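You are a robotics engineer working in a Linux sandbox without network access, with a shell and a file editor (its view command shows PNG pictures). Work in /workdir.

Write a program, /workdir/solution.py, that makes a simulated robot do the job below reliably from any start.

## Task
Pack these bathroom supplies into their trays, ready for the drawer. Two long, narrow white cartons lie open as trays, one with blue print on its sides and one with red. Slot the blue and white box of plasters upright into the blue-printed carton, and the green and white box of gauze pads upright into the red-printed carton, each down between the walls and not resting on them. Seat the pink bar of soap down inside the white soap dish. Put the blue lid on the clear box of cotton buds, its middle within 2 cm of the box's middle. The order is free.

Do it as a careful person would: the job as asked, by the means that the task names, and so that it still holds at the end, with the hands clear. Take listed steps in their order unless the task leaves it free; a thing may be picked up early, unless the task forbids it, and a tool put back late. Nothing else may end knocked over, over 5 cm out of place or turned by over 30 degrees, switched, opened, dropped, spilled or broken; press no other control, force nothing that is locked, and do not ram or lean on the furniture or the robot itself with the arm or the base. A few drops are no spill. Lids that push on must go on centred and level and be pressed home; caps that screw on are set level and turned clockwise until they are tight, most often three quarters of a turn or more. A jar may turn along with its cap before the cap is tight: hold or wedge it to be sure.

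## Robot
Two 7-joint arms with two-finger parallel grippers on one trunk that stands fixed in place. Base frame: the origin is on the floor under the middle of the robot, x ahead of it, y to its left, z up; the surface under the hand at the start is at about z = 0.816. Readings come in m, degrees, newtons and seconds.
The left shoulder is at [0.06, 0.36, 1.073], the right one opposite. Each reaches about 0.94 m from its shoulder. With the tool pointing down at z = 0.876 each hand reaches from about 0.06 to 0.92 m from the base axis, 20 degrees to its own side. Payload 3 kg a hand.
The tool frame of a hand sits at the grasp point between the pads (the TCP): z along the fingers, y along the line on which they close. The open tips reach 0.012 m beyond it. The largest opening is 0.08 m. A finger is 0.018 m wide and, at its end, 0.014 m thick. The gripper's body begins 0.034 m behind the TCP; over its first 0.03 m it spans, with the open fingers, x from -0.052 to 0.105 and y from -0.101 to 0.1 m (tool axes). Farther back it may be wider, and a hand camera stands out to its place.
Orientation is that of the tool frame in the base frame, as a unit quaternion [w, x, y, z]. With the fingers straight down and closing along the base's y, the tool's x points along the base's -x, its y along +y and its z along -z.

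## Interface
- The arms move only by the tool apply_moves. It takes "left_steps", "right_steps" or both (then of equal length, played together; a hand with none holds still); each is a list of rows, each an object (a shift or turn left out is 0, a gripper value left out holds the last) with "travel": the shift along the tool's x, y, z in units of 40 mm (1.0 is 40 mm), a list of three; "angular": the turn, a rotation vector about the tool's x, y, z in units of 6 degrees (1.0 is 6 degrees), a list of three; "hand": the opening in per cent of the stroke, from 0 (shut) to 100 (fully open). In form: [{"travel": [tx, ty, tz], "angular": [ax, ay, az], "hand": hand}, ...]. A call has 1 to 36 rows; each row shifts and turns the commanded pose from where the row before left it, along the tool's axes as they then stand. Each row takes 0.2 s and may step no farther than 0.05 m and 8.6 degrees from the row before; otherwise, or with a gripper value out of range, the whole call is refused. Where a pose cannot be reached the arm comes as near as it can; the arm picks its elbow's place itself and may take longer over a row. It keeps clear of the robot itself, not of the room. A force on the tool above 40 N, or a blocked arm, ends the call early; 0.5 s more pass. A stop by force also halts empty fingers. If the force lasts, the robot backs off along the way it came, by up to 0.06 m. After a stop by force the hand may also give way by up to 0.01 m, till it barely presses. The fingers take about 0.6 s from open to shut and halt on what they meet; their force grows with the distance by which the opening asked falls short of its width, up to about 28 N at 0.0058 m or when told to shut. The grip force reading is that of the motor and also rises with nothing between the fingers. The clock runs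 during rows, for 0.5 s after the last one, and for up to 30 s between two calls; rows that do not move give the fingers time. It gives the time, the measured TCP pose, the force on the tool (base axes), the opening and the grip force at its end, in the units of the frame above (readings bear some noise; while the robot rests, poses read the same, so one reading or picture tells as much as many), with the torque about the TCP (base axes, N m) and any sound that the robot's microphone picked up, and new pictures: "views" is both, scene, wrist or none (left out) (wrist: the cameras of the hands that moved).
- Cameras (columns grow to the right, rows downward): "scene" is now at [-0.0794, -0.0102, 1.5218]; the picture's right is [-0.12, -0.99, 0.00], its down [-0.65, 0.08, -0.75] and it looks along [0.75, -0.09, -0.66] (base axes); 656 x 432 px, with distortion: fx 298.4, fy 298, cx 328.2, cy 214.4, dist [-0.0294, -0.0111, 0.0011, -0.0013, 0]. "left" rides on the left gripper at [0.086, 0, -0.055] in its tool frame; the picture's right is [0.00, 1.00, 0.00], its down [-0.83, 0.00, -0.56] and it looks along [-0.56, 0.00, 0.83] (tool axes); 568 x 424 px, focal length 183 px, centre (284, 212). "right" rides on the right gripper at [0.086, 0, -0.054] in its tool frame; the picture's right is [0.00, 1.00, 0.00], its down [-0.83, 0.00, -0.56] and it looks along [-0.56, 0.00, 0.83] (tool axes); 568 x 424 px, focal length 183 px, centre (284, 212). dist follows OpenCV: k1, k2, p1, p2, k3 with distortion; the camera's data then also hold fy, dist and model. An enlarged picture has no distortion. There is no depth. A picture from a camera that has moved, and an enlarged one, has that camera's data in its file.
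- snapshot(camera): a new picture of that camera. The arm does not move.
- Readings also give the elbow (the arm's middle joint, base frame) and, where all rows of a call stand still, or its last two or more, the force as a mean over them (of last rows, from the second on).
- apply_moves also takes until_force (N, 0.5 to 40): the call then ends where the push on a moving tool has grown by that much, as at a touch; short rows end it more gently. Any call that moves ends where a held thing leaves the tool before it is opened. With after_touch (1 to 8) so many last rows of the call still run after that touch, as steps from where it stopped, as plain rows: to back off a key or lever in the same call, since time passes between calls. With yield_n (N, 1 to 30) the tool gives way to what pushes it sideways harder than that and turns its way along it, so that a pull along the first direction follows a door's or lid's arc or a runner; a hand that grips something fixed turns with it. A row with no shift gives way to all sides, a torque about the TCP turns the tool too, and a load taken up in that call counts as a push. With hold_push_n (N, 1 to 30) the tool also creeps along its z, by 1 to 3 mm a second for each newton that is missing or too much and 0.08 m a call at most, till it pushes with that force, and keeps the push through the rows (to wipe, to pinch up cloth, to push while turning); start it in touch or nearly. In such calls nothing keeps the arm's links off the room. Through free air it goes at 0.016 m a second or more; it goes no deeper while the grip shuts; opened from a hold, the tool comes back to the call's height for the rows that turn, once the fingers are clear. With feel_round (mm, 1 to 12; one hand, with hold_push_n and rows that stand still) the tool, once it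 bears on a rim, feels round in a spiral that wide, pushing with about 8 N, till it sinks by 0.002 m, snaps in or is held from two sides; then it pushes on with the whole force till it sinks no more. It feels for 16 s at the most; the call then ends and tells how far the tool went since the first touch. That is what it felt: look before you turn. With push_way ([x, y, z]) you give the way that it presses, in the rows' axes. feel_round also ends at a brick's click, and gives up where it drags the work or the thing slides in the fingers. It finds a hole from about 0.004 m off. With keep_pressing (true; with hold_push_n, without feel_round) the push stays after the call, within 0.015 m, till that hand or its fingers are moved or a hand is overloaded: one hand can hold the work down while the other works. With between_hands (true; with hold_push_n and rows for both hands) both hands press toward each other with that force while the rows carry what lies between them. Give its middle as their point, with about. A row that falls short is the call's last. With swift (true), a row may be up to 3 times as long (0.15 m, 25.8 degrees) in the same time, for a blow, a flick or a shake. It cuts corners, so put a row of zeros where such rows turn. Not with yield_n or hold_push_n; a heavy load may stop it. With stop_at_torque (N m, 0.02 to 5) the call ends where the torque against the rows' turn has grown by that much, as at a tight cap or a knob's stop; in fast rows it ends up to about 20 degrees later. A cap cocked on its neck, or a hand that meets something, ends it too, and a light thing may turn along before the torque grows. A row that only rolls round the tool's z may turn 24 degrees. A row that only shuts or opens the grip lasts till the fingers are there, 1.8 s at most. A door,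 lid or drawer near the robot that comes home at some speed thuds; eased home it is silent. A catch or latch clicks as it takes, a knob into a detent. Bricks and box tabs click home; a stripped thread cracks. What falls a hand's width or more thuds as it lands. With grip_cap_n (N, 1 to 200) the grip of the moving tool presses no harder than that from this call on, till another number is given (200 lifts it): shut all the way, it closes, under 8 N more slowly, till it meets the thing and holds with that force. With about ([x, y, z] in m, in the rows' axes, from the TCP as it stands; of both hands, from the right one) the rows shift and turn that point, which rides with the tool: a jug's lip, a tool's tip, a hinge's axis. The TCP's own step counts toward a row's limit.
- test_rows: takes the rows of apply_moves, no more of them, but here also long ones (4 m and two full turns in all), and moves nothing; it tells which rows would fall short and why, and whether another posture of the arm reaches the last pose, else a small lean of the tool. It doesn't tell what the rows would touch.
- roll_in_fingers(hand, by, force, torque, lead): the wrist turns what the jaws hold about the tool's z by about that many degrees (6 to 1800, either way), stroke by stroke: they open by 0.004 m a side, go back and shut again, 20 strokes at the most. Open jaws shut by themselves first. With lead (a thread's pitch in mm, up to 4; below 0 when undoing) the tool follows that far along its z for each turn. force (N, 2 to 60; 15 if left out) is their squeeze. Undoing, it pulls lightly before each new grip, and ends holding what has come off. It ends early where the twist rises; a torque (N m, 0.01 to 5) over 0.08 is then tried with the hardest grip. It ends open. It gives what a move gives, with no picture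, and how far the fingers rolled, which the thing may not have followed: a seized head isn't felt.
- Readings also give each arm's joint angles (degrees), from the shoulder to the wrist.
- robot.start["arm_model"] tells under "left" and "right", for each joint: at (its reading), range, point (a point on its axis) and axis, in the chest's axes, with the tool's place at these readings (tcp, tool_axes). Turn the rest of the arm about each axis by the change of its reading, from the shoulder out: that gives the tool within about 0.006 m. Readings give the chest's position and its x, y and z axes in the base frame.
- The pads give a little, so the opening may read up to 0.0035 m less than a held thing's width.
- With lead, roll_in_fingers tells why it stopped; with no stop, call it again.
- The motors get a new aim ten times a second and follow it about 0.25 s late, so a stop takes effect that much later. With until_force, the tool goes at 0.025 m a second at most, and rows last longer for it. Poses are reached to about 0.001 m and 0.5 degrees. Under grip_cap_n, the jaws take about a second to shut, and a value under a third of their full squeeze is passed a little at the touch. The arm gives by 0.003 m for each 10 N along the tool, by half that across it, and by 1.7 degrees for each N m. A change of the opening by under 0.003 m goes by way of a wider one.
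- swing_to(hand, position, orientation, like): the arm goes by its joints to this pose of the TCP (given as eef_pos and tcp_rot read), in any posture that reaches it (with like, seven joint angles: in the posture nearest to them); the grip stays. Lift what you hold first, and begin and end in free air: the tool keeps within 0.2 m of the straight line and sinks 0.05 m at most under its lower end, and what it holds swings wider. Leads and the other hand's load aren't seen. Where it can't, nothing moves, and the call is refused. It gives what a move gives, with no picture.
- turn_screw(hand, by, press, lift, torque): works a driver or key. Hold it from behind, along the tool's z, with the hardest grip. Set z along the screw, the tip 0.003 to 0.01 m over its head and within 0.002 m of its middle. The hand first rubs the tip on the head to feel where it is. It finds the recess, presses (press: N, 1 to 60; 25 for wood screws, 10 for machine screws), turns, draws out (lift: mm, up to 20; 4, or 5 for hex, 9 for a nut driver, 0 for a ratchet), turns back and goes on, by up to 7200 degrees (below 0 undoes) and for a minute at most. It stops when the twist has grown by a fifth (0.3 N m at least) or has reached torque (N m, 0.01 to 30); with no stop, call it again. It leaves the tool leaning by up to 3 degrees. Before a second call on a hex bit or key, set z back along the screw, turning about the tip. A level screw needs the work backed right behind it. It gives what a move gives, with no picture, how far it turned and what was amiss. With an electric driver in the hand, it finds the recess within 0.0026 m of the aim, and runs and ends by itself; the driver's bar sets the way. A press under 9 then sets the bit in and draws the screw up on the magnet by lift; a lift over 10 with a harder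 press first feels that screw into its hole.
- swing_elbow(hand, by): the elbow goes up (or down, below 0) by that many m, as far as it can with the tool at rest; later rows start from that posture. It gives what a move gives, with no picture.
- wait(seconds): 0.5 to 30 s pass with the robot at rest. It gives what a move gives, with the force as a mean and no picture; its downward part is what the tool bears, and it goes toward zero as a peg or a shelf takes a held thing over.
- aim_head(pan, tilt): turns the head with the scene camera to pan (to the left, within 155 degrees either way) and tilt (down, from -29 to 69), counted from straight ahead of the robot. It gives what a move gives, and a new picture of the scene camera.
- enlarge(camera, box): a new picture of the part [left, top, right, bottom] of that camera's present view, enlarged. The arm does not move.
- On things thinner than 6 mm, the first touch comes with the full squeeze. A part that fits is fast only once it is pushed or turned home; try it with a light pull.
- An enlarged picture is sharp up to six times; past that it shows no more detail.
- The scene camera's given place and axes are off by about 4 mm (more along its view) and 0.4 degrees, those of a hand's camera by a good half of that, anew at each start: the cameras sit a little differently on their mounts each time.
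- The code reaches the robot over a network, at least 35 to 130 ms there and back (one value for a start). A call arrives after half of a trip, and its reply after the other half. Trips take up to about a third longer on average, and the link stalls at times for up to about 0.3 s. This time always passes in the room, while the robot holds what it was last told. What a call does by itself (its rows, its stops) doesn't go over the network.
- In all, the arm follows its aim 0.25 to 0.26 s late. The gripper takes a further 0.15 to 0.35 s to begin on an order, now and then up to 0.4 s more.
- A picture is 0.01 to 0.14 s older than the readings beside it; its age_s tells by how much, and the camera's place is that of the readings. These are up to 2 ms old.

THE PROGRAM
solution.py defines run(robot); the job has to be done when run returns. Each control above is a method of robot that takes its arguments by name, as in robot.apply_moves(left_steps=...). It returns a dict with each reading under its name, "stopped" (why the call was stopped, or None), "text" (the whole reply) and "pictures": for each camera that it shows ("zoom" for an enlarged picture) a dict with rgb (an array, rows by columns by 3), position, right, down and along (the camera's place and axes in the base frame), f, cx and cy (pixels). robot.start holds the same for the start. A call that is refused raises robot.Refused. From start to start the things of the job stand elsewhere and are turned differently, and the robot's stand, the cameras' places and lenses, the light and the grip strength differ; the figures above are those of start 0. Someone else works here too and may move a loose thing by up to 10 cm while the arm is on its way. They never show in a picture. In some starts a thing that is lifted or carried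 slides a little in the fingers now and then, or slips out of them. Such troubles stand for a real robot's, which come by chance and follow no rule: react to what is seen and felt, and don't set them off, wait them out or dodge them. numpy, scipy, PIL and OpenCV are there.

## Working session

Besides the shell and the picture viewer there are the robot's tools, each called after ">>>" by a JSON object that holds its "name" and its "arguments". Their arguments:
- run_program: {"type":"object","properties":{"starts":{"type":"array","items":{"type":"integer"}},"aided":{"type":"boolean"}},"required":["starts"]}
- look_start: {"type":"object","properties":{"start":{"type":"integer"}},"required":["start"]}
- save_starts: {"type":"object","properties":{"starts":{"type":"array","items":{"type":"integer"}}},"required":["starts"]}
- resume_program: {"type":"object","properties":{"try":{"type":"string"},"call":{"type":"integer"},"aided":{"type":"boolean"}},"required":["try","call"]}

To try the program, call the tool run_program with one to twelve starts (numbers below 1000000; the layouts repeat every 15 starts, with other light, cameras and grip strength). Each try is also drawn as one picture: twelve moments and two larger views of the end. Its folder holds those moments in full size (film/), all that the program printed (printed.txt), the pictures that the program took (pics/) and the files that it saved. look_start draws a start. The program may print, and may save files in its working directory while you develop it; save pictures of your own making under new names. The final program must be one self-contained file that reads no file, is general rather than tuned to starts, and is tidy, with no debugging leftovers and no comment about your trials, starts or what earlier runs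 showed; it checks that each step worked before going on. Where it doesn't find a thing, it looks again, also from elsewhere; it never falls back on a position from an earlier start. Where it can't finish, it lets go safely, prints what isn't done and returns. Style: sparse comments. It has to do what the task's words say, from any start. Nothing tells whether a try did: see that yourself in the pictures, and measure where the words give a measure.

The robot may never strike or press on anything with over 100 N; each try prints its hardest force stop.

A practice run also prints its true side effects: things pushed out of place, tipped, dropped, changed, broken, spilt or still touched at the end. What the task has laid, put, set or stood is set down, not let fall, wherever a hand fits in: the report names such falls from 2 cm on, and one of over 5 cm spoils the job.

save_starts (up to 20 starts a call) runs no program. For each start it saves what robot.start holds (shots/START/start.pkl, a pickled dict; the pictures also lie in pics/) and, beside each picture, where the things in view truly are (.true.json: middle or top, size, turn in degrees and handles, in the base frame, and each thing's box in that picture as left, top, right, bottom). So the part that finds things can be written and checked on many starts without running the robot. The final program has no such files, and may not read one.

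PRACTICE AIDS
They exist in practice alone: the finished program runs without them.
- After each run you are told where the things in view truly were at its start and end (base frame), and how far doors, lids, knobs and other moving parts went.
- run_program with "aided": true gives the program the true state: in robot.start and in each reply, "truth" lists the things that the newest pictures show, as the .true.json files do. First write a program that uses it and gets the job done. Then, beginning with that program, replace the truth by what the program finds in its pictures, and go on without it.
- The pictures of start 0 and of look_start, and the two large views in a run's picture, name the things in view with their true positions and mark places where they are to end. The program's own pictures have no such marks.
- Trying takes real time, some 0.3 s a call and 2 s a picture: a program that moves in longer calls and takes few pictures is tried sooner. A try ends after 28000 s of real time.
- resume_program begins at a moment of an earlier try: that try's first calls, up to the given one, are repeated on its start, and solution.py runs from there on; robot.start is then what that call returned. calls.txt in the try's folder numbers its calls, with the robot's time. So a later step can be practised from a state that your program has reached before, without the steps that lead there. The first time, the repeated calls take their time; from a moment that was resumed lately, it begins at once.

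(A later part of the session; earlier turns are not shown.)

```bash
cd /workdir && cat mk.sh && wc -l src/*.py && cat src/a_head.py src/b_arm.py
```

```text
#!/bin/bash
cd /workdir; ./build.sh src/a_head.py src/b_arm.py src/c_plan.py src/e_view.py src/f_find.py src/d_body.py src/g_look.py src/h_job.py "$@"
  169 src/a_head.py
  190 src/b_arm.py
  220 src/c_plan.py
  112 src/d_body.py
  128 src/e_view.py
  316 src/f_find.py
  228 src/g_look.py
  308 src/h_job.py
 1671 total
"""Packs plasters and gauze into their cartons, soap into its dish, and lids the cotton buds."""
import copy
import itertools
from collections import Counter, defaultdict, namedtuple
from contextlib import contextmanager
from functools import partial

import cv2
import numpy as np
from scipy.optimize import least_squares
from scipy.spatial import cKDTree
from scipy.spatial.transform import Rotation

DEG = np.pi / 180
UP = np.array([0.0, 0.0, 1.0])
DOWNWARD = np.diag([1.0, -1.0, -1.0])
STROKE = 0.08
HANDS = ("right", "left")
OTHER = {"right": "left", "left": "right"}

BOXES = ("plasters", "gauze")
CARTONS = ("blue carton", "red carton")
HOME = {"lid": "bud box", "plasters": "blue carton", "gauze": "red carton", "soap": "dish"}
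# The axes of a box's sides: x to the box's top, z outward.
SIDES = {side: np.c_[UP, np.cross(out, UP), out] for side, out in
         {"front": (0, -1, 0), "back": (0, 1, 0), "left": (-1, 0, 0), "right": (1, 0, 0)}.items()}
# A toppled box counts as a thing of its own, with the axes of the side that is up.
TOPPLED = {f"{box} lying {side} up": box for box in BOXES for side in SIDES}
STANCE = {**dict.fromkeys(BOXES, np.eye(3)), **dict(zip(TOPPLED, itertools.cycle(SIDES.values())))}
# Outer sizes in a thing's own axes: x along it, y across it, z up.
SIZE = {name: np.array(size) for name, size in {
    "plasters": (0.072, 0.026, 0.105), "gauze": (0.072, 0.026, 0.105),
    "lid": (0.097, 0.071, 0.012), "soap": (0.087, 0.0555, 0.030),
    "blue carton": (0.185, 0.042, 0.038), "red carton": (0.185, 0.042, 0.038),
    "bud box": (0.088, 0.062, 0.026), "dish": (0.124, 0.089, 0.024)}.items()}
SIZE.update({form: np.abs(SIZE[box] @ STANCE[form]) for form, box in TOPPLED.items()})
ON_EDGE = [form for form in TOPPLED if SIZE[form][2] > SIZE[form][1]]
# Height of a packed thing's middle above the counter.
SEATED = {"plasters": 0.0555, "gauze": 0.0555, "lid": 0.024, "soap": 0.024}
# How far its middle may lie from its home's, along that and across it.
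LEEWAY = {"plasters": (0.06, 0.008), "gauze": (0.06, 0.008), "lid": (0.01, 0.01), "soap": (0.02, 0.018)}

Pose = namedtuple("Pose", "p R")


class Setback(Exception):
    """A step did not work; the job is taken up afresh."""


@contextmanager
def noted(what):
    try:
        yield
    except Setback as setback:
        print(f"{what}: {setback}.")


def forms(name):
    return [name] + [form for form, box in TOPPLED.items() if box == name]


# ---------------------------------------------------------------- geometry

def turn(vec):
    return Rotation.from_rotvec(vec).as_matrix()


def about(axis, angle):
    return turn(np.multiply.outer(angle, np.eye(3)[axis]))


def turn_vector(R):
    return Rotation.from_matrix(R).as_rotvec()


def rotate(R, v):
    return (R @ np.asarray(v, float)[..., None])[..., 0]


def compose(a, b):
    return Pose(a.p + rotate(a.R, b.p), a.R @ b.R)


def inverse(a):
    back = np.swapaxes(a.R, -1, -2)
    return Pose(-rotate(back, a.p), back)


def place(pose, points):
    return pose.p[..., None, :] + points @ np.swapaxes(pose.R, -1, -2)


def heading(R):
    return np.arctan2(R[..., 1, 0], R[..., 0, 0])


def wrap(angle, period=2 * np.pi):
    return (angle + period / 2) % period - period / 2


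def tilt_of(pose):
    return np.arccos(np.clip(pose.R[2, 2], -1, 1))


def corners(lo, hi):
    return np.array(list(itertools.product(*zip(lo, hi))))


def outline(name, pose, margin=0.0):
    half = SIZE[name] / 2 + [margin, margin, 0]
    return place(pose, corners(-half, half))


def toppled(name, pose):
    return name in TOPPLED or name in BOXES and tilt_of(pose) > 15 * DEG


def stances(name, pose):
    """The forms that a thing in this pose may count as, each with its pose; the most level comes first."""
    if name not in STANCE:
        return [(name, pose)]
    poses = {form: Pose(pose.p, pose.R @ STANCE[name].T @ STANCE[form]) for form in forms(TOPPLED.get(name, name))}
    best, second = sorted(poses.items(), key=lambda item: tilt_of(item[1]))[:2]
    return [best, second] if tilt_of(second[1]) < 62 * DEG else [best]


def way_pose(way):
    """A way point is x, y, z, the unwrapped yaw, and the lean about the base's x and y."""
    lean = np.concatenate([way[..., 4:], np.zeros_like(way[..., :1])], -1)
    return Pose(way[..., :3], turn(lean) @ about(2, way[..., 3]) @ DOWNWARD)


def pose_way(pose, near_yaw):
    z = pose.R[..., 2]
    axis = np.cross(-UP, z)
    sine = np.linalg.norm(axis, axis=-1, keepdims=True)
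    lean = axis / np.maximum(sine, 1e-9) * np.arctan2(sine, -z[..., 2:])
    yaw = near_yaw + wrap(heading(turn(-lean) @ pose.R) - near_yaw)
    return np.concatenate([pose.p, yaw[..., None], lean[..., :2]], -1)


def mirrored(way):
    return way * [1, -1, 1, -1, -1, 1] + [0, 0, 0, 2 * np.pi, 0, 0]


def raised(way, by):
    way = way.copy()
    way[..., 2] += by
    return way


def evolve(cost, lo, hi, rng, size=400, rounds=6, seed=None):
    """Evolutionary search for the vector of least cost within bounds."""
    lo, hi = np.array(lo, float), np.array(hi, float)
    genes = rng.uniform(lo, hi, (2 * size, len(lo)))
    genes[::2] = np.where(rng.random(genes[::2].shape) < 0.4, (lo + hi) / 2, genes[::2])
    if seed is not None:
        genes[0] = seed
    costs = cost(genes)
    for k in range(rounds):
        keep = np.argsort(costs)[:max(6, size // (8 + 6 * k))]
        genes, costs = genes[keep], costs[keep]
        young = genes[rng.integers(len(genes), size=size)]
        spread = (hi - lo) * 0.25 * rng.random((size, 1)) * (rng.random(young.shape) < 0.5)
        young = np.clip(young + rng.normal(size=young.shape) * spread, lo, hi)
        genes, costs = np.r_[genes, young], np.r_[costs, cost(young)]
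    return genes[costs.argmin()], costs.min()


# ---------------------------------------------------------------- arm and room

def hand_balls():
    """Balls (x, y, z, radius) that cover the gripper's body and cameras, in tool axes."""
    balls = [(0, y, -0.051, 0.019) for y in np.linspace(-0.085, 0.085, 9)]
    balls += [(0, y, z, 0.027) for y in np.linspace(-0.078, 0.078, 6) for z in (-0.075, -0.1)]
    balls += [(0, y, -0.138, 0.032) for y in (-0.06, 0.06)]
    balls += [(-0.038, 0, -0.056, 0.02), (-0.038, 0, -0.075, 0.02), (0.089, 0, -0.063, 0.023),
              (0.055, 0, -0.082, 0.014), (0, 0, -0.13, 0.046), (0, 0, -0.17, 0.047)]
    return np.array(balls)


def finger_balls(width):
    return np.array([(0, s * (width / 2 + out), z, 0.01) for s in (-1, 1)
                     for out, z in ((0.007, 0.003), (0.015, -0.018))])


def thing_balls(name, pose):
    radius = min(SIZE[name].min() / 2, 0.013)
    axes = [np.linspace(-h, h, int(np.ceil(2 * h / 0.028)) + 1) for h in SIZE[name] / 2 - radius]
    points = place(pose, np.array(list(itertools.product(*axes))))
    return np.concatenate([points, np.full_like(points[..., :1], radius + 0.002)], -1)


class Arm:
    """Kinematics of one arm, for many postures at once."""

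    def __init__(self, hand, start):
        model = start["arm_model"][hand]
        chest = Pose(np.array(start["chest position"]), np.array(start["chest axes"]).T)
        self.hand = hand
        self.side = 1 if hand == "left" else -1
        self.zero = np.radians(model["at"])
        self.lo, self.hi = np.radians(model["range"]).T
        self.points = place(chest, np.array(model["point"]))
        axes = rotate(chest.R, model["axis"])
        self.axes = axes / np.linalg.norm(axes, axis=1, keepdims=True)
        self.skews = np.array([np.cross(np.eye(3), a) for a in self.axes])
        self.tool = compose(chest, Pose(model["tcp"], turn(turn_vector(np.array(model["tool_axes"]).T))))
        self.shoulder, elbow, wrist = self.points[[0, 3, 5]]
        fore = self.axes[4] * np.sign(self.axes[4] @ (wrist - elbow))
        inward, z = -self.side * self.axes[5], self.tool.R[:, 2]
        hub = wrist + (self.tool.p - wrist) - z * (z @ (self.tool.p - wrist))
        forearm = [(0.38, 0, 0.06), (0.33, 0, 0.06), (0.28, 0, 0.06), (0.23, 0, 0.06), (0.185, 0.03, 0.055),
                   (0.15, 0.06, 0.045), (0.11, 0.08, 0.042), (0.07, 0.088, 0.04), (0.035, 0.088, 0.042),
                   (0, 0.083, 0.05), (0, 0.04, 0.055), (0, 0, 0.053)]
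        self.links = {
            3: np.array([(*elbow + self.axes[3] * t, 0.07) for t in (-0.055, 0.055)]),
            4: np.array([(*wrist - fore * t + inward * u, r) for t, u, r in forearm]),
            5: np.array([(*hub + z * t, 0.047) for t in (-0.04, -0.01, 0.02)] + [(*(hub + wrist) / 2, 0.052)]),
            6: np.c_[place(self.tool, hand_balls()[:, :3]), hand_balls()[:, 3]]}
        self.radii = np.concatenate([b[:, 3] for b in self.links.values()])

    def frames(self, q):
        sin, cos = np.sin(q - self.zero), np.cos(q - self.zero)
        out = [Pose(np.zeros(3), np.eye(3))]
        for j, (K, point) in enumerate(zip(self.skews, self.points)):
            R = np.eye(3) + sin[:, j, None, None] * K + (1 - cos[:, j, None, None]) * (K @ K)
            out.append(compose(out[-1], Pose(point - R @ point, R)))
        return out[1:]

    def balls(self, frames):
        return np.concatenate([place(frames[j], b[:, :3]) for j, b in self.links.items()], 1)

    def step(self, q, frames, goal):
        """The smallest joint step toward a tool pose, as the arm's own control takes it."""
        tool = compose(frames[6], self.tool)
        axes = np.stack([f.R @ a for f, a in zip(frames, self.axes)], 1)
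        points = np.stack([f.R @ p + f.p for f, p in zip(frames, self.points)], 1)
        J = np.concatenate([np.cross(axes, tool.p[:, None] - points), 0.3 * axes], 2)
        D = goal.R @ np.swapaxes(tool.R, 1, 2)
        twist = np.stack([D[:, 2, 1] - D[:, 1, 2], D[:, 0, 2] - D[:, 2, 0], D[:, 1, 0] - D[:, 0, 1]], 1)
        sine = np.linalg.norm(twist, axis=1, keepdims=True) + 1e-12
        twist *= np.arctan2(sine, np.trace(D, axis1=1, axis2=2)[:, None] - 1) / sine
        miss = np.concatenate([goal.p - tool.p, 0.3 * twist], 1)
        dq = rotate(J, np.linalg.solve(np.swapaxes(J, 1, 2) @ J + 1e-4 * np.eye(6), miss[..., None])[..., 0])
        dq /= np.maximum(1, np.abs(dq).max(1, keepdims=True) / 0.35)
        return np.clip(q + dq, self.lo, self.hi), np.linalg.norm(miss, axis=1)

    def solve(self, goal, swivel):
        reach = goal.p - self.shoulder
        q = np.tile(np.radians([0, 15, 0, 95, 0, 70, -45]), (len(reach), 1))
        q[:, 0] = -self.side * np.arctan2(reach[:, 1], reach[:, 0]) - 0.8 * swivel
        q[:, 2] = swivel
        x = compose(self.frames(q)[6], self.tool).R
        q[:, 6] += self.side * wrap(heading(goal.R) - heading(x))
        for _ in range(16):
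            q, miss = self.step(q, self.frames(q), goal)
        return q, miss

    def strain(self, q):
        """Grows as a joint nears its stop or the elbow straightens; over 1 is too near."""
        room = np.minimum(q - self.lo, self.hi - q).min(1)
        return np.maximum(0, np.maximum((13 * DEG - room) / (8 * DEG), (52 * DEG - q[:, 3]) / (14 * DEG)))


class Field:
    """Distances to the nearest obstacle, on a grid."""

    def __init__(self, origin, cell, values):
        self.origin, self.cell, self.values = np.asarray(origin), cell, values

    def __call__(self, points):
        index = ((points - self.origin) / self.cell + 0.5).astype(np.int32)
        return self.values.ravel()[np.ravel_multi_index(np.moveaxis(index, -1, 0), self.values.shape, "clip")]

    def clearance(self, balls):
        return (self(balls[..., :3]) - balls[..., 3]).min(-1)


def clutter_field(cloud, solids, table):
    """Everything seen is taken to stand solid on the counter."""
    origin, cell = np.array([0.05, -0.85, table]), 0.005
    tops = np.zeros((230, 310), np.float32)
    i, j = np.clip(np.round((cloud - origin)[:, :2] / cell).astype(int), 0, np.array(tops.shape) - 1).T
    np.maximum.at(tops, (i, j), cloud[:, 2] - table)
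    for points in solids:
        outline = cv2.convexHull(np.round((points - origin)[:, 1::-1] / cell * 16).astype(np.int32))
        tops = np.maximum(tops, cv2.fillConvexPoly(tops * 0, outline, points[:, 2].max() - table, shift=4))
    layers = [cv2.distanceTransform((tops < max(k - 0.5, 1.6) * cell).astype(np.uint8), cv2.DIST_L2, 5)
              for k in range(76)]
    flat = np.minimum(np.stack(layers, 2), 24) ** 2
    full = flat.copy()
    for k in range(1, 24):
        np.minimum(full[..., k:], flat[..., :-k] + k * k, out=full[..., k:])
    return Field(origin, cell, np.sqrt(full) * cell)


def bulk_field(balls, radii, columns, wall, table):
    """The other arm, both arms' columns, the wall, and the space where things may hang on it."""
    origin, cell = np.array([-0.3, -0.9, table]), 0.015
    x, y, z = np.meshgrid(*[o + cell * np.arange(n, dtype=np.float32) for o, n in zip(origin, (100, 120, 52))],
                          indexing="ij", sparse=True)
    hung = np.hypot(np.maximum(wall - 0.17 - x, 0), np.maximum(table + 0.37 - z, 0))
    values = np.minimum(hung, wall - x) + 0 * y
    for c in columns:
        values = np.minimum(values, np.sqrt((x - c[0]) ** 2 + (y - c[1]) ** 2 + np.maximum(z - c[2], 0) ** 2) - 0.09)
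    for c, r in zip(balls, radii):
        values = np.minimum(values, np.sqrt((x - c[0]) ** 2 + (y - c[1]) ** 2 + (z - c[2]) ** 2) - r - 0.01)
    return Field(origin, cell, values)


class Rehearsal:
    """Plays many paths through on the arm's model, and keeps the worst of each."""

    def __init__(self, arm, q, table, bulk):
        self.arm, self.q, self.table, self.bulk = arm, q, table, bulk
        self.gap, self.grip_gap = np.ones(len(q)), np.ones(len(q))
        self.strain, self.miss, self.toll = np.zeros((3, len(q)))

    def note(self, frames, clutter, extra=None):
        balls = self.arm.balls(frames)
        gaps = np.minimum(np.minimum(clutter(balls), self.bulk(balls)), balls[..., 2] - self.table + 0.012)
        gap = (gaps - self.arm.radii).min(1)
        self.gap = np.minimum(self.gap, gap)
        if extra is not None:
            points = place(compose(frames[6], self.arm.tool), extra[..., :3])
            self.grip_gap = np.minimum(self.grip_gap, (clutter(points) - extra[..., 3]).min(1))
        return np.maximum(1 - gap / 0.04, 0) ** 2

    def follow(self, a, b, clutter, extra=None):
        span = np.maximum(np.linalg.norm((b - a)[..., :3], axis=-1) / 0.02,
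                          np.linalg.norm((b - a)[..., 3:], axis=-1) / (8 * DEG))
        count = int(np.clip(np.ceil(np.percentile(span, 80)), 2, 30))
        frames, toll = self.arm.frames(self.q), 0
        for t in np.arange(1, count + 1) / count:
            goal = way_pose(a + (b - a) * t)
            self.q, _ = self.arm.step(self.q, frames, goal)
            frames = self.arm.frames(self.q)
            toll = np.maximum(toll, self.note(frames, clutter, extra))
            self.strain = np.maximum(self.strain, self.arm.strain(self.q))
        self.q, _ = self.arm.step(self.q, frames, goal)
        self.miss = np.maximum(self.miss, self.arm.step(self.q, self.arm.frames(self.q), goal)[1])
        self.toll += toll + 0.012 * span + 0.1 * np.maximum(span - 1.5 * count, 0)

    def swing(self, q, clutter):
        for t in np.linspace(0.1, 1, 10):
            self.note(self.arm.frames(self.q + (q - self.q) * t), clutter, finger_balls(STROKE))
        self.toll += 0.1 * np.linalg.norm(q - self.q, axis=1)
        self.q = q

    def cost(self):
        return (self.toll + 12 * np.maximum(1 - self.gap / 0.03, 0) ** 2
                + 2 * np.maximum(1 - self.grip_gap / 0.016, 0) ** 2
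                + 2 * self.strain ** 2 + 30 * np.maximum(self.strain - 1, 0) + 1000 * self.miss)

    def sound(self):
        return bool(self.gap[0] > 0.003 and self.grip_gap[0] > -0.008 and self.strain[0] < 1.3 and self.miss[0] < 0.002)
```

```bash
cd /workdir && cat src/c_plan.py src/e_view.py
```

```text
# ---------------------------------------------------------------- planning

# How a thing is handled: the opening on the way in; the grasp's height over its middle; the heights of the
# two looks over the grasp, and of the hover over the seat; the squeeze; the bounds of the hand's pitch, roll,
# shift and skew at the grasp; the bounds of the thing's tilt and slide in its seat; how far it may be moved
# before it is lifted high; the bound of the grasp's rise; and the grasp's own pitch and shift.
Style = namedtuple("Style", "opening height hover low drop squeeze pitch roll shift skew tilt slide creep rise lean offset",
                   defaults=(0,) * 9)
FLAT = Style(0.08, 0.005, 0.06, 0.04, 0.025, 15, 25 * DEG, 20 * DEG, 0.008, rise=0.005, lean=45 * DEG, offset=0.031)
STYLE = {
    "lid": Style(0.08, 0.0078, 0.06, 0.028, 0.035, 22, 20 * DEG),
    "soap": Style(0.078, 0.006, 0.06, 0.038, 0.055, 22, 45 * DEG, 10 * DEG, 0.012, 22 * DEG, 24 * DEG),
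    **dict.fromkeys(BOXES, Style(0.056, 0.0315, 0.065, 0.045, 0.053, 15, 20 * DEG, slide=0.03, creep=0.1)),
    **{form: FLAT._replace(height=0.021, roll=38 * DEG) if form in ON_EDGE else FLAT for form in TOPPLED}}
# A box that can't be stood up where it lies is first shifted into the open as it is, by any hold.
SHIFTING = dict(pitch=50 * DEG, shift=0.035, slide=0, creep=0, lean=0, offset=0)
HIGH = 0.3
# Steps of hooking the lid on: its low corner's place beyond and above its seat, and the share of the tilt.
HOOK = ((0.005, 0.016, 1), (0.005, 0.0035, 1), (-0.004, 0.0035, 1), (-0.0027, 0.0035, 1), (-0.0027, 0.0035, 0))


def tips_over(tool, level):
    """The tool's pose, raised as far as needed to keep the finger tips over a level."""
    tips = place(tool, corners((-0.009, -0.05, 0.012), (0.009, 0.05, 0.012)))
    return Pose(tool.p + np.multiply.outer(np.maximum(level - tips[..., 2].min(-1), 0), UP), tool.R)


class Planner:
    """Chooses grasp, posture and path for taking one thing to its goal with one arm."""

    def __init__(self, arm, name, thing, goal, means, rooms, table, rng):
        self.arm, self.hand, self.table, self.rng = arm, arm.hand, table, rng
        self.name, self.thing, self.goal, self.means = name, thing, goal, means
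        self.clutter, self.at_thing, self.at_home, self.bulk = rooms
        self.style = s = STYLE[name]._replace(**SHIFTING if means == "shift" else {})
        if name in TOPPLED or means == "shift":
            self.at_home = self.at_thing
        self.floor = table + 0.001 + SIZE["dish"][2] * (name == "soap")
        self.creep = s.creep * (self.at_thing.clearance(thing_balls(name, thing)) > 0.003)
        self.pick_bounds = np.array([1, s.pitch, s.roll, s.shift, s.skew, 1.1, 0.1, 0.1, s.rise])
        self.carry_bounds = np.array([2.49, s.slide, s.tilt, s.tilt / 2, 1, 0.12, 0.12, 1, 0.5, 0.3, 0.3,
                                      self.creep, self.creep, self.creep > 0])
        self.leave_bounds = np.array([0.12, 0.12, 1, 0.5, 0.3, 0.3, 0.1, 0.1])

    def divert(self, spot):
        """Makes a spot on the counter the goal."""
        self.goal, self.floor, self.at_home = spot, self.table + 0.001, self.at_thing
        self.carry_bounds[1:4] = self.carry_genes[1:4] = 0

    def rehearsal(self, q, count):
        return Rehearsal(self.arm, np.tile(q, (count, 1)), self.table, self.bulk)

    def grasp(self, thing, genes):
        """The tool's pose at the grasp, and the thing's pose in the closed hand."""
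        flip, pitch, roll, shift, skew = genes.T[:5]
        s = self.style
        down, lean = thing.R @ about(2, np.pi * ((flip > 0) | (s.lean > 0))) @ DOWNWARD, about(1, pitch + s.lean)
        p = thing.p + np.c_[shift + s.offset, s.height + genes[:, 8]] @ thing.R.T[::2]
        tool = tips_over(Pose(p, about(2, skew) @ down @ about(0, roll) @ lean), self.table + 0.0018)
        return tool, compose(inverse(Pose(tool.p, down @ lean)), thing)

    def seat(self, held, genes, near_yaw):
        """The way point at which the held thing is at its goal; a toppled box is stood up, facing any way."""
        turns, slide, roll, pitch = genes.T[:4]
        stance = about(1, -2 * self.style.lean)
        hand_yaw = pose_way(Pose(held.p, stance @ np.swapaxes(held.R, -1, -2)), 0).T[3]
        aligned = wrap(heading(self.goal.R) + hand_yaw - near_yaw, np.pi) + np.pi * np.round(turns)
        yaw = near_yaw + (turns if self.style.lean else aligned)
        R = about(2, yaw - hand_yaw) @ about(0, roll) @ about(1, pitch)
        # Let go at a tilt, the soap slides off the lower finger, so it is aimed short.
        p = self.goal.p + np.multiply.outer(slide, self.goal.R[:, 0]) - 0.025 * roll[:, None] * R[..., 1] * [1, 1, 0]
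        p[..., 2] += 0.03 * np.hypot(roll, pitch)
        return pose_way(tips_over(compose(Pose(p, R @ stance), inverse(held)), self.floor), yaw)

    def overhead(self, way, shift):
        """A free pose high over a way point, drawn in toward the shoulder."""
        high = way.copy()
        reach = way[:, :2] - self.arm.shoulder[:2]
        far = np.linalg.norm(reach, axis=1, keepdims=True)
        high[:, :2] = self.arm.shoulder[:2] + reach * np.clip(far, 0.36, 0.56) / far + shift
        high[:, 2] = self.table + HIGH
        high[:, 4:] *= 0.5
        return high

    def descend(self, q, bottom, fingers, genes):
        """Rehearses the way from a posture down to a way point, and stays there."""
        hover = raised(bottom, self.style.hover)
        entry = self.overhead(hover, genes[:, 6:8])
        over = raised(hover + 0.35 * (entry - hover) * [1, 1, 0, 0, 1, 1], 0.6 * (entry - hover)[:, 2])
        run = self.rehearsal(q, len(genes))
        start = run.q
        run.q, run.miss = self.arm.solve(way_pose(bottom), genes[:, 5])
        q_bottom = run.q
        run.note(self.arm.frames(run.q), self.at_thing, fingers)
        run.follow(bottom, hover, self.at_thing, fingers)
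        run.follow(hover, over, self.at_thing, fingers)
        run.follow(over, entry, self.clutter, fingers)
        q_entry = run.q
        run.swing(start, self.clutter)
        run.q = q_bottom
        run.toll += 0.5 * genes[:, 5] ** 2
        return run, q_entry, [entry, over, hover, bottom]

    def adopt(self, play, bounds, effort):
        genes, cost = evolve(lambda g: play(g)[0].cost(), -bounds, bounds, self.rng, 150 * effort, 3 + 2 * effort)
        run, q_entry, path = play(genes[None])
        self.q_entry, self.approach = q_entry[0], [w[0] for w in path]
        self.cost, self.gap = cost if run.sound() else np.inf, run.gap[0]
        return genes

    def carry(self, run, start, held, genes):
        seat = self.seat(held, genes, start[..., 3])
        hover = raised(seat, self.style.drop)
        start = start + 0 * seat
        low = start.copy()
        low[:, :2] += genes[:, 11:13]
        low[:, 3] += np.maximum(genes[:, 13], 0) * (seat - start)[:, 3]
        lift = raised(low, np.maximum(hover[:, 2] - low[:, 2], 0) + 0.2 * np.maximum(genes[:, 4], 0))
        via = (lift + hover) / 2
        via[:, :2] += genes[:, 5:7]
        via[:, 2] = lift[:, 2] + 0.1 * np.maximum(genes[:, 7], 0)
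        via[:, 3] += genes[:, 8] * (hover - lift)[:, 3]
        via[:, 4:] += genes[:, 9:11]
        over = raised(hover, np.maximum(lift[:, 2] - hover[:, 2] - 0.02, 0))
        fingers = finger_balls(SIZE[self.name][1])
        load = thing_balls(self.name, held)
        load = np.concatenate([load, np.broadcast_to(fingers, load.shape[:-2] + fingers.shape)], -2)
        if self.creep:
            run.follow(start, low, self.at_thing, load)
            # Near the counter's front a box could topple over the edge, so there it is kept low.
            run.toll += 20 * np.maximum(self.goal.p[0] - 0.04 - np.c_[low[:, 0], via[:, 0]], 0).sum(1)
        run.follow(low, lift, self.at_thing)
        for a, b in ((lift, via), (via, over), (over, hover)):
            run.follow(a, b, self.at_thing, load)
        run.follow(hover, seat, self.at_home, load if self.at_home is self.at_thing else fingers)
        slide, roll, pitch = genes.T[1:4]
        run.toll += ((slide / 0.04) ** 2 + (roll ** 2 + 2 * pitch ** 2) / (12 * DEG) ** 2
                     + 8 * (via[:, 2] - hover[:, 2]))
        return [low, lift, via, over, hover, seat]

    def plan_job(self, q, effort, failures):
        """`failures` counts earlier tries with the hand either way round."""
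        split = len(self.pick_bounds)

        def play(genes):
            tool, held = self.grasp(self.thing, genes)
            run, q_entry, path = self.descend(q, pose_way(tool, 0), finger_balls(self.style.opening), genes)
            self.carry(run, path[-1], held, genes[:, split:])
            shares = genes[:, :split] / (self.pick_bounds + 1e-9)
            run.toll += (shares ** 2 @ [0, 1 if self.name == "soap" else 4, 3, 0.7, 3, 0, 0, 0, 0.7]
                         + np.where(genes[:, 0] > 0, failures[True], failures[False]) ** 2)
            return run, q_entry, path

        genes = self.adopt(play, np.r_[self.pick_bounds, self.carry_bounds], effort)
        self.pick_genes, self.carry_genes = genes[:split], genes[split:]
        return self

    def plan_drag(self, q, front):
        """A thing that is hemmed in is drawn into the open, by pressing on it with the shut fingers."""
        half = SIZE[self.name][2] / 2
        top = self.thing.p + half * self.thing.R[:, 2]
        lying = thing_balls(self.name, Pose(np.r_[top[:2], self.table + half], about(2, heading(self.thing.R))))

        def play(genes):
            press = np.c_[np.zeros((len(genes), 3)), genes[:, 2] * np.pi, genes[:, 3:5]]
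            press[:, :3] = top - 0.012 * way_pose(press).R[..., 2]
            shift = genes[:, :2] @ np.eye(2, 6)
            run, q_entry, path = self.descend(q, press, finger_balls(0), genes)
            run.follow(press, press + shift, self.at_thing, finger_balls(0))
            rooms = [self.at_thing.clearance(lying + t * shift[:, None, :4]) for t in (0, 0.25, 0.5, 0.75, 1)]
            run.toll += (sum(300 * np.maximum(min(rooms[0][0], 0.01) - room, 0) for room in rooms)
                         + 8 * np.maximum(1 - rooms[-1] / 0.035, 0) + 10 * np.sum(genes[:, 3:5] ** 2, 1)
                         + 300 * np.maximum(min(front, top[0]) - top[0] - shift[:, 0], 0)
                         + 30 * np.abs(np.linalg.norm(shift, axis=1) - 0.05))
            return run, q_entry, path

        self.drag = self.adopt(play, np.array([0.08, 0.08, 1, 0.6, 0.6, 1.1, 0.1, 0.1]), 3)[:2] @ np.eye(2, 6)
        return self

    def plan_carry(self, q, start, held):
        def play(genes):
            run = self.rehearsal(q, len(genes))
            return run, self.carry(run, start, held, genes)

        for size in (250, 800):
            self.carry_genes, _ = evolve(lambda g: play(g)[0].cost(), -self.carry_bounds, self.carry_bounds,
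                                         self.rng, size, 6, self.carry_genes)
            run, path = play(self.carry_genes[None])
            if run.sound():
                return [w[0] for w in path]
        raise Setback("there is no clear way to carry it")

    def plan_hook(self, q, start, held, seat):
        """The lid fits snugly: hook one corner over the box, draw the box into it, then level the lid."""
        signs = corners((-1, -1, 1), (1, 1, 1))[::2]
        corner, tilt = signs * [0.044, 0.031, -0.006], signs[:, [1, 0, 2]] * [-7 * DEG, 6 * DEG, 0]
        run, path = self.rehearsal(q, len(signs)), [np.tile(start, (len(signs), 1))]
        for out, up, share in HOOK:
            R = turn(tilt * share)
            lid = compose(compose(way_pose(seat), held), Pose(corner + signs * [out, out, up] - rotate(R, corner), R))
            path.append(pose_way(compose(lid, inverse(held)), seat[3]))
            run.follow(path[-2], path[-1], self.at_home, finger_balls(SIZE["lid"][1]))
        return [ways[run.cost().argmin()] for ways in path[1:]]

    def plan_leave(self, q, start, width):
        def play(genes):
            run, here = self.rehearsal(q, len(genes)), np.tile(start, (len(genes), 1))
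            high = self.overhead(here, genes[:, 6:])
            via = (here + high) / 2
            via[:, :2] += genes[:, :2]
            via[:, 2] += genes[:, 2] * (high - here)[:, 2] / 2
            via[:, 3:] += genes[:, 3:6]
            run.follow(here, via, self.clutter, finger_balls(width))
            run.follow(via, high, self.clutter, finger_balls(width))
            return run, [via, high]

        genes, _ = evolve(lambda g: play(g)[0].cost(), -self.leave_bounds, self.leave_bounds, self.rng, 200, 4)
        return [w[0] for w in play(genes[None])[1]]


# ---------------------------------------------------------------- cameras

def blur(image, sigma):
    return cv2.GaussianBlur(image, (0, 0), sigma)


def grid(lo, hi, z, cell):
    x, y = np.meshgrid(np.arange(lo[0], hi[0], cell), np.arange(lo[1], hi[1], cell), indexing="ij")
    return np.stack([x, y, np.full_like(x, z)], -1)


def hand_hulls(width):
    """Convex pieces of the gripper that its own camera sees, in tool axes."""
    tip = corners((-0.011, width / 2 - 0.002, -0.009), (0.011, width / 2 + 0.016, 0.014))
    root = corners((-0.013, width / 2 + 0.004, -0.04), (0.013, width / 2 + 0.03, -0.024))
    fingers = [piece * [1, side, 1] for side in (-1, 1) for piece in (tip, np.r_[tip[::2], root])]
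    return [corners((-0.03, -0.2, -0.06), (0.02, 0.2, -0.033))] + fingers


class View:
    """A picture with its camera, corrected for how that sits on its mount."""

    def __init__(self, picture, fix=np.zeros(6)):
        axes = np.stack([picture["right"], picture["down"], picture["along"]], 1)
        self.pose = compose(Pose(np.array(picture["position"]), axes), Pose(fix[:3], turn(fix[3:])))
        self.f, self.centre = picture["f"], np.array([picture["cx"], picture["cy"]]) - 0.5
        self.rgb = picture["rgb"]
        self.seen = np.ones(self.rgb.shape[:2], np.uint8)

    def project(self, points):
        local = (points - self.pose.p) @ self.pose.R
        return local[..., :2] / np.maximum(local[..., 2:], 1e-3) * self.f + self.centre

    def rays(self, pixels):
        flat = (pixels - self.centre) / self.f
        return np.concatenate([flat, np.ones_like(flat[..., :1])], -1) @ self.pose.R.T

    def hit(self, pixels, z):
        rays = self.rays(pixels)
        return self.pose.p + rays * (z - self.pose.p[2]) / rays[..., 2:]

    def sample(self, image, points):
        return cv2.remap(image, self.project(points).astype(np.float32), None, cv2.INTER_LINEAR,
                         borderValue=(np.nan,) * 4)

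    def without(self, hulls):
        """The same view, blind to what these convex bodies cover."""
        view = copy.copy(self)
        view.seen = self.seen.copy()
        for points in hulls:
            cv2.fillConvexPoly(view.seen, cv2.convexHull(np.clip(self.project(points), -2e4, 2e4).astype(np.int32)), 0)
        return view


def match_grain(a, b, reach, half=24):
    """Where patches of one plan view of the counter lie in another, in cells."""
    found, wide = [], half + reach
    for r, c in itertools.product(range(wide, len(a) - wide, 30), repeat=2):
        patch, area = a[r - half:r + half + 1, c - half:c + half + 1], b[r - wide:r + wide + 1, c - wide:c + wide + 1]
        if np.isnan(patch).any() or np.isnan(area).any() or (np.abs(patch) > 0.029).mean() > 0.03:
            continue
        score = cv2.matchTemplate(area, patch, cv2.TM_CCOEFF_NORMED)
        i, j = np.unravel_index(score.argmax(), score.shape)
        if score[i, j] > 0.5 and 0 < min(i, j) and max(i, j) < 2 * reach:
            lo, hi = score[[i - 1, i], [j, j - 1]], score[[i + 1, i], [j, j + 1]]
            peak = [i, j] + (lo - hi) / (2 * (lo + hi - 2 * score[i, j]))
            found.append([(r, c), peak + (r - reach, c - reach)])
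    return np.array(found).reshape(-1, 2, 2)


def calibrate(pictures, spot):
    """A hand camera's offset on its mount and the counter's height, from the counter's grain."""
    state, cell = np.r_[np.zeros(6), spot[2]], 0.0005
    for reach in (26, 5):
        views = [View(picture, state[:6]) for picture in pictures]
        ground = grid(spot - 0.13, spot + 0.13, state[6], cell)
        plans = [view.sample(np.log(view.rgb.mean(2, np.float32) + 4), ground) for view in views]
        plans = [np.clip(blur(plan, 1.2) - blur(plan, 4), -0.03, 0.03) for plan in plans]
        pairs = []
        for i, j in itertools.combinations(range(len(views)), 2):
            points = ground[0, 0] + match_grain(plans[i], plans[j], reach) @ np.eye(2, 3) * cell
            pairs.append((i, j, views[i].project(points[:, 0]), views[j].project(points[:, 1])))

        def gaps(x):
            fixed = [View(picture, x[:6]) for picture in pictures]
            return np.concatenate([fixed[i].hit(a, x[6]) - fixed[j].hit(b, x[6]) for i, j, a, b in pairs])[:, :2]

        for scale in (0.002, 0.0003):
            state = least_squares(lambda x: np.r_[gaps(x).ravel(), 0.02 * x[:6]], state,
                                  loss="cauchy", f_scale=scale, x_scale=0.001).x
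    return state[:6], state[6], np.sum(np.linalg.norm(gaps(state), axis=1) < 0.0006)


def stereo(middle, others):
    """Points on the edges in a picture, by a depth sweep against two pairs of its neighbours."""
    def texture(view):
        image = np.sqrt(view.rgb.astype(np.float32))
        image = blur(image / np.median(image[:250]), 0.7)
        grey = image.mean(2)
        return np.dstack([cv2.Sobel(grey, -1, 1, 0) / 4, cv2.Sobel(grey, -1, 0, 1) / 4,
                          (image[..., 0] - image[..., 1]) / 2, (grey - blur(grey, 6)) / 2])

    own, theirs = texture(middle), [texture(view) for view in others]
    for image in theirs:
        image[middle.seen == 0] = 9
    K = np.array([[middle.f, 0, middle.centre[0]], [0, middle.f, middle.centre[1]], [0, 0, 1]])
    nearness = np.arange(1.1, 9.5, 0.07)
    costs = np.empty((len(nearness), *middle.seen.shape), np.float32)
    for k, near in enumerate(nearness):
        each = []
        for view, image in zip(others, theirs):
            H = K @ view.pose.R.T @ (middle.pose.R + np.outer(middle.pose.p - view.pose.p, UP * near)) @ np.linalg.inv(K)
            warped = cv2.warpPerspective(image, H, own.shape[1::-1], flags=cv2.INTER_LINEAR | cv2.WARP_INVERSE_MAP,
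                                         borderValue=(9,) * 4)
            each.append(cv2.blur(np.minimum(cv2.transform(cv2.absdiff(warped, own), np.ones((1, 4))), 0.15), (5, 5)))
        costs[k] = np.minimum(*each[:2]) + np.minimum(*each[2:]) + 0.25 * sum(each)
    k, best = costs.argmin(0), costs.min(0)
    rival = np.where(np.abs(np.arange(len(nearness))[:, None, None] - k) > 5, costs, 9).min(0)
    y, x = np.nonzero((cv2.erode(middle.seen, np.ones((7, 7))) > 0) & (np.hypot(own[..., 0], own[..., 1]) > 0.012)
                      & (best < 0.7 * rival) & (rival - best > 0.012) & (k > 0) & (k < len(nearness) - 1))
    a, b, c = (costs[k[y, x] + d, y, x] for d in (-1, 0, 1))
    depth = 1 / (nearness[k[y, x]] + 0.07 * (a - c) / (2 * (a + c - 2 * b) + 1e-9))
    return middle.pose.p + middle.rays(np.c_[x, y]) * depth[:, None]



def dense(cloud):
    return cloud[cKDTree(cloud).query_ball_point(cloud, 0.007, return_length=True) >= 8]
```

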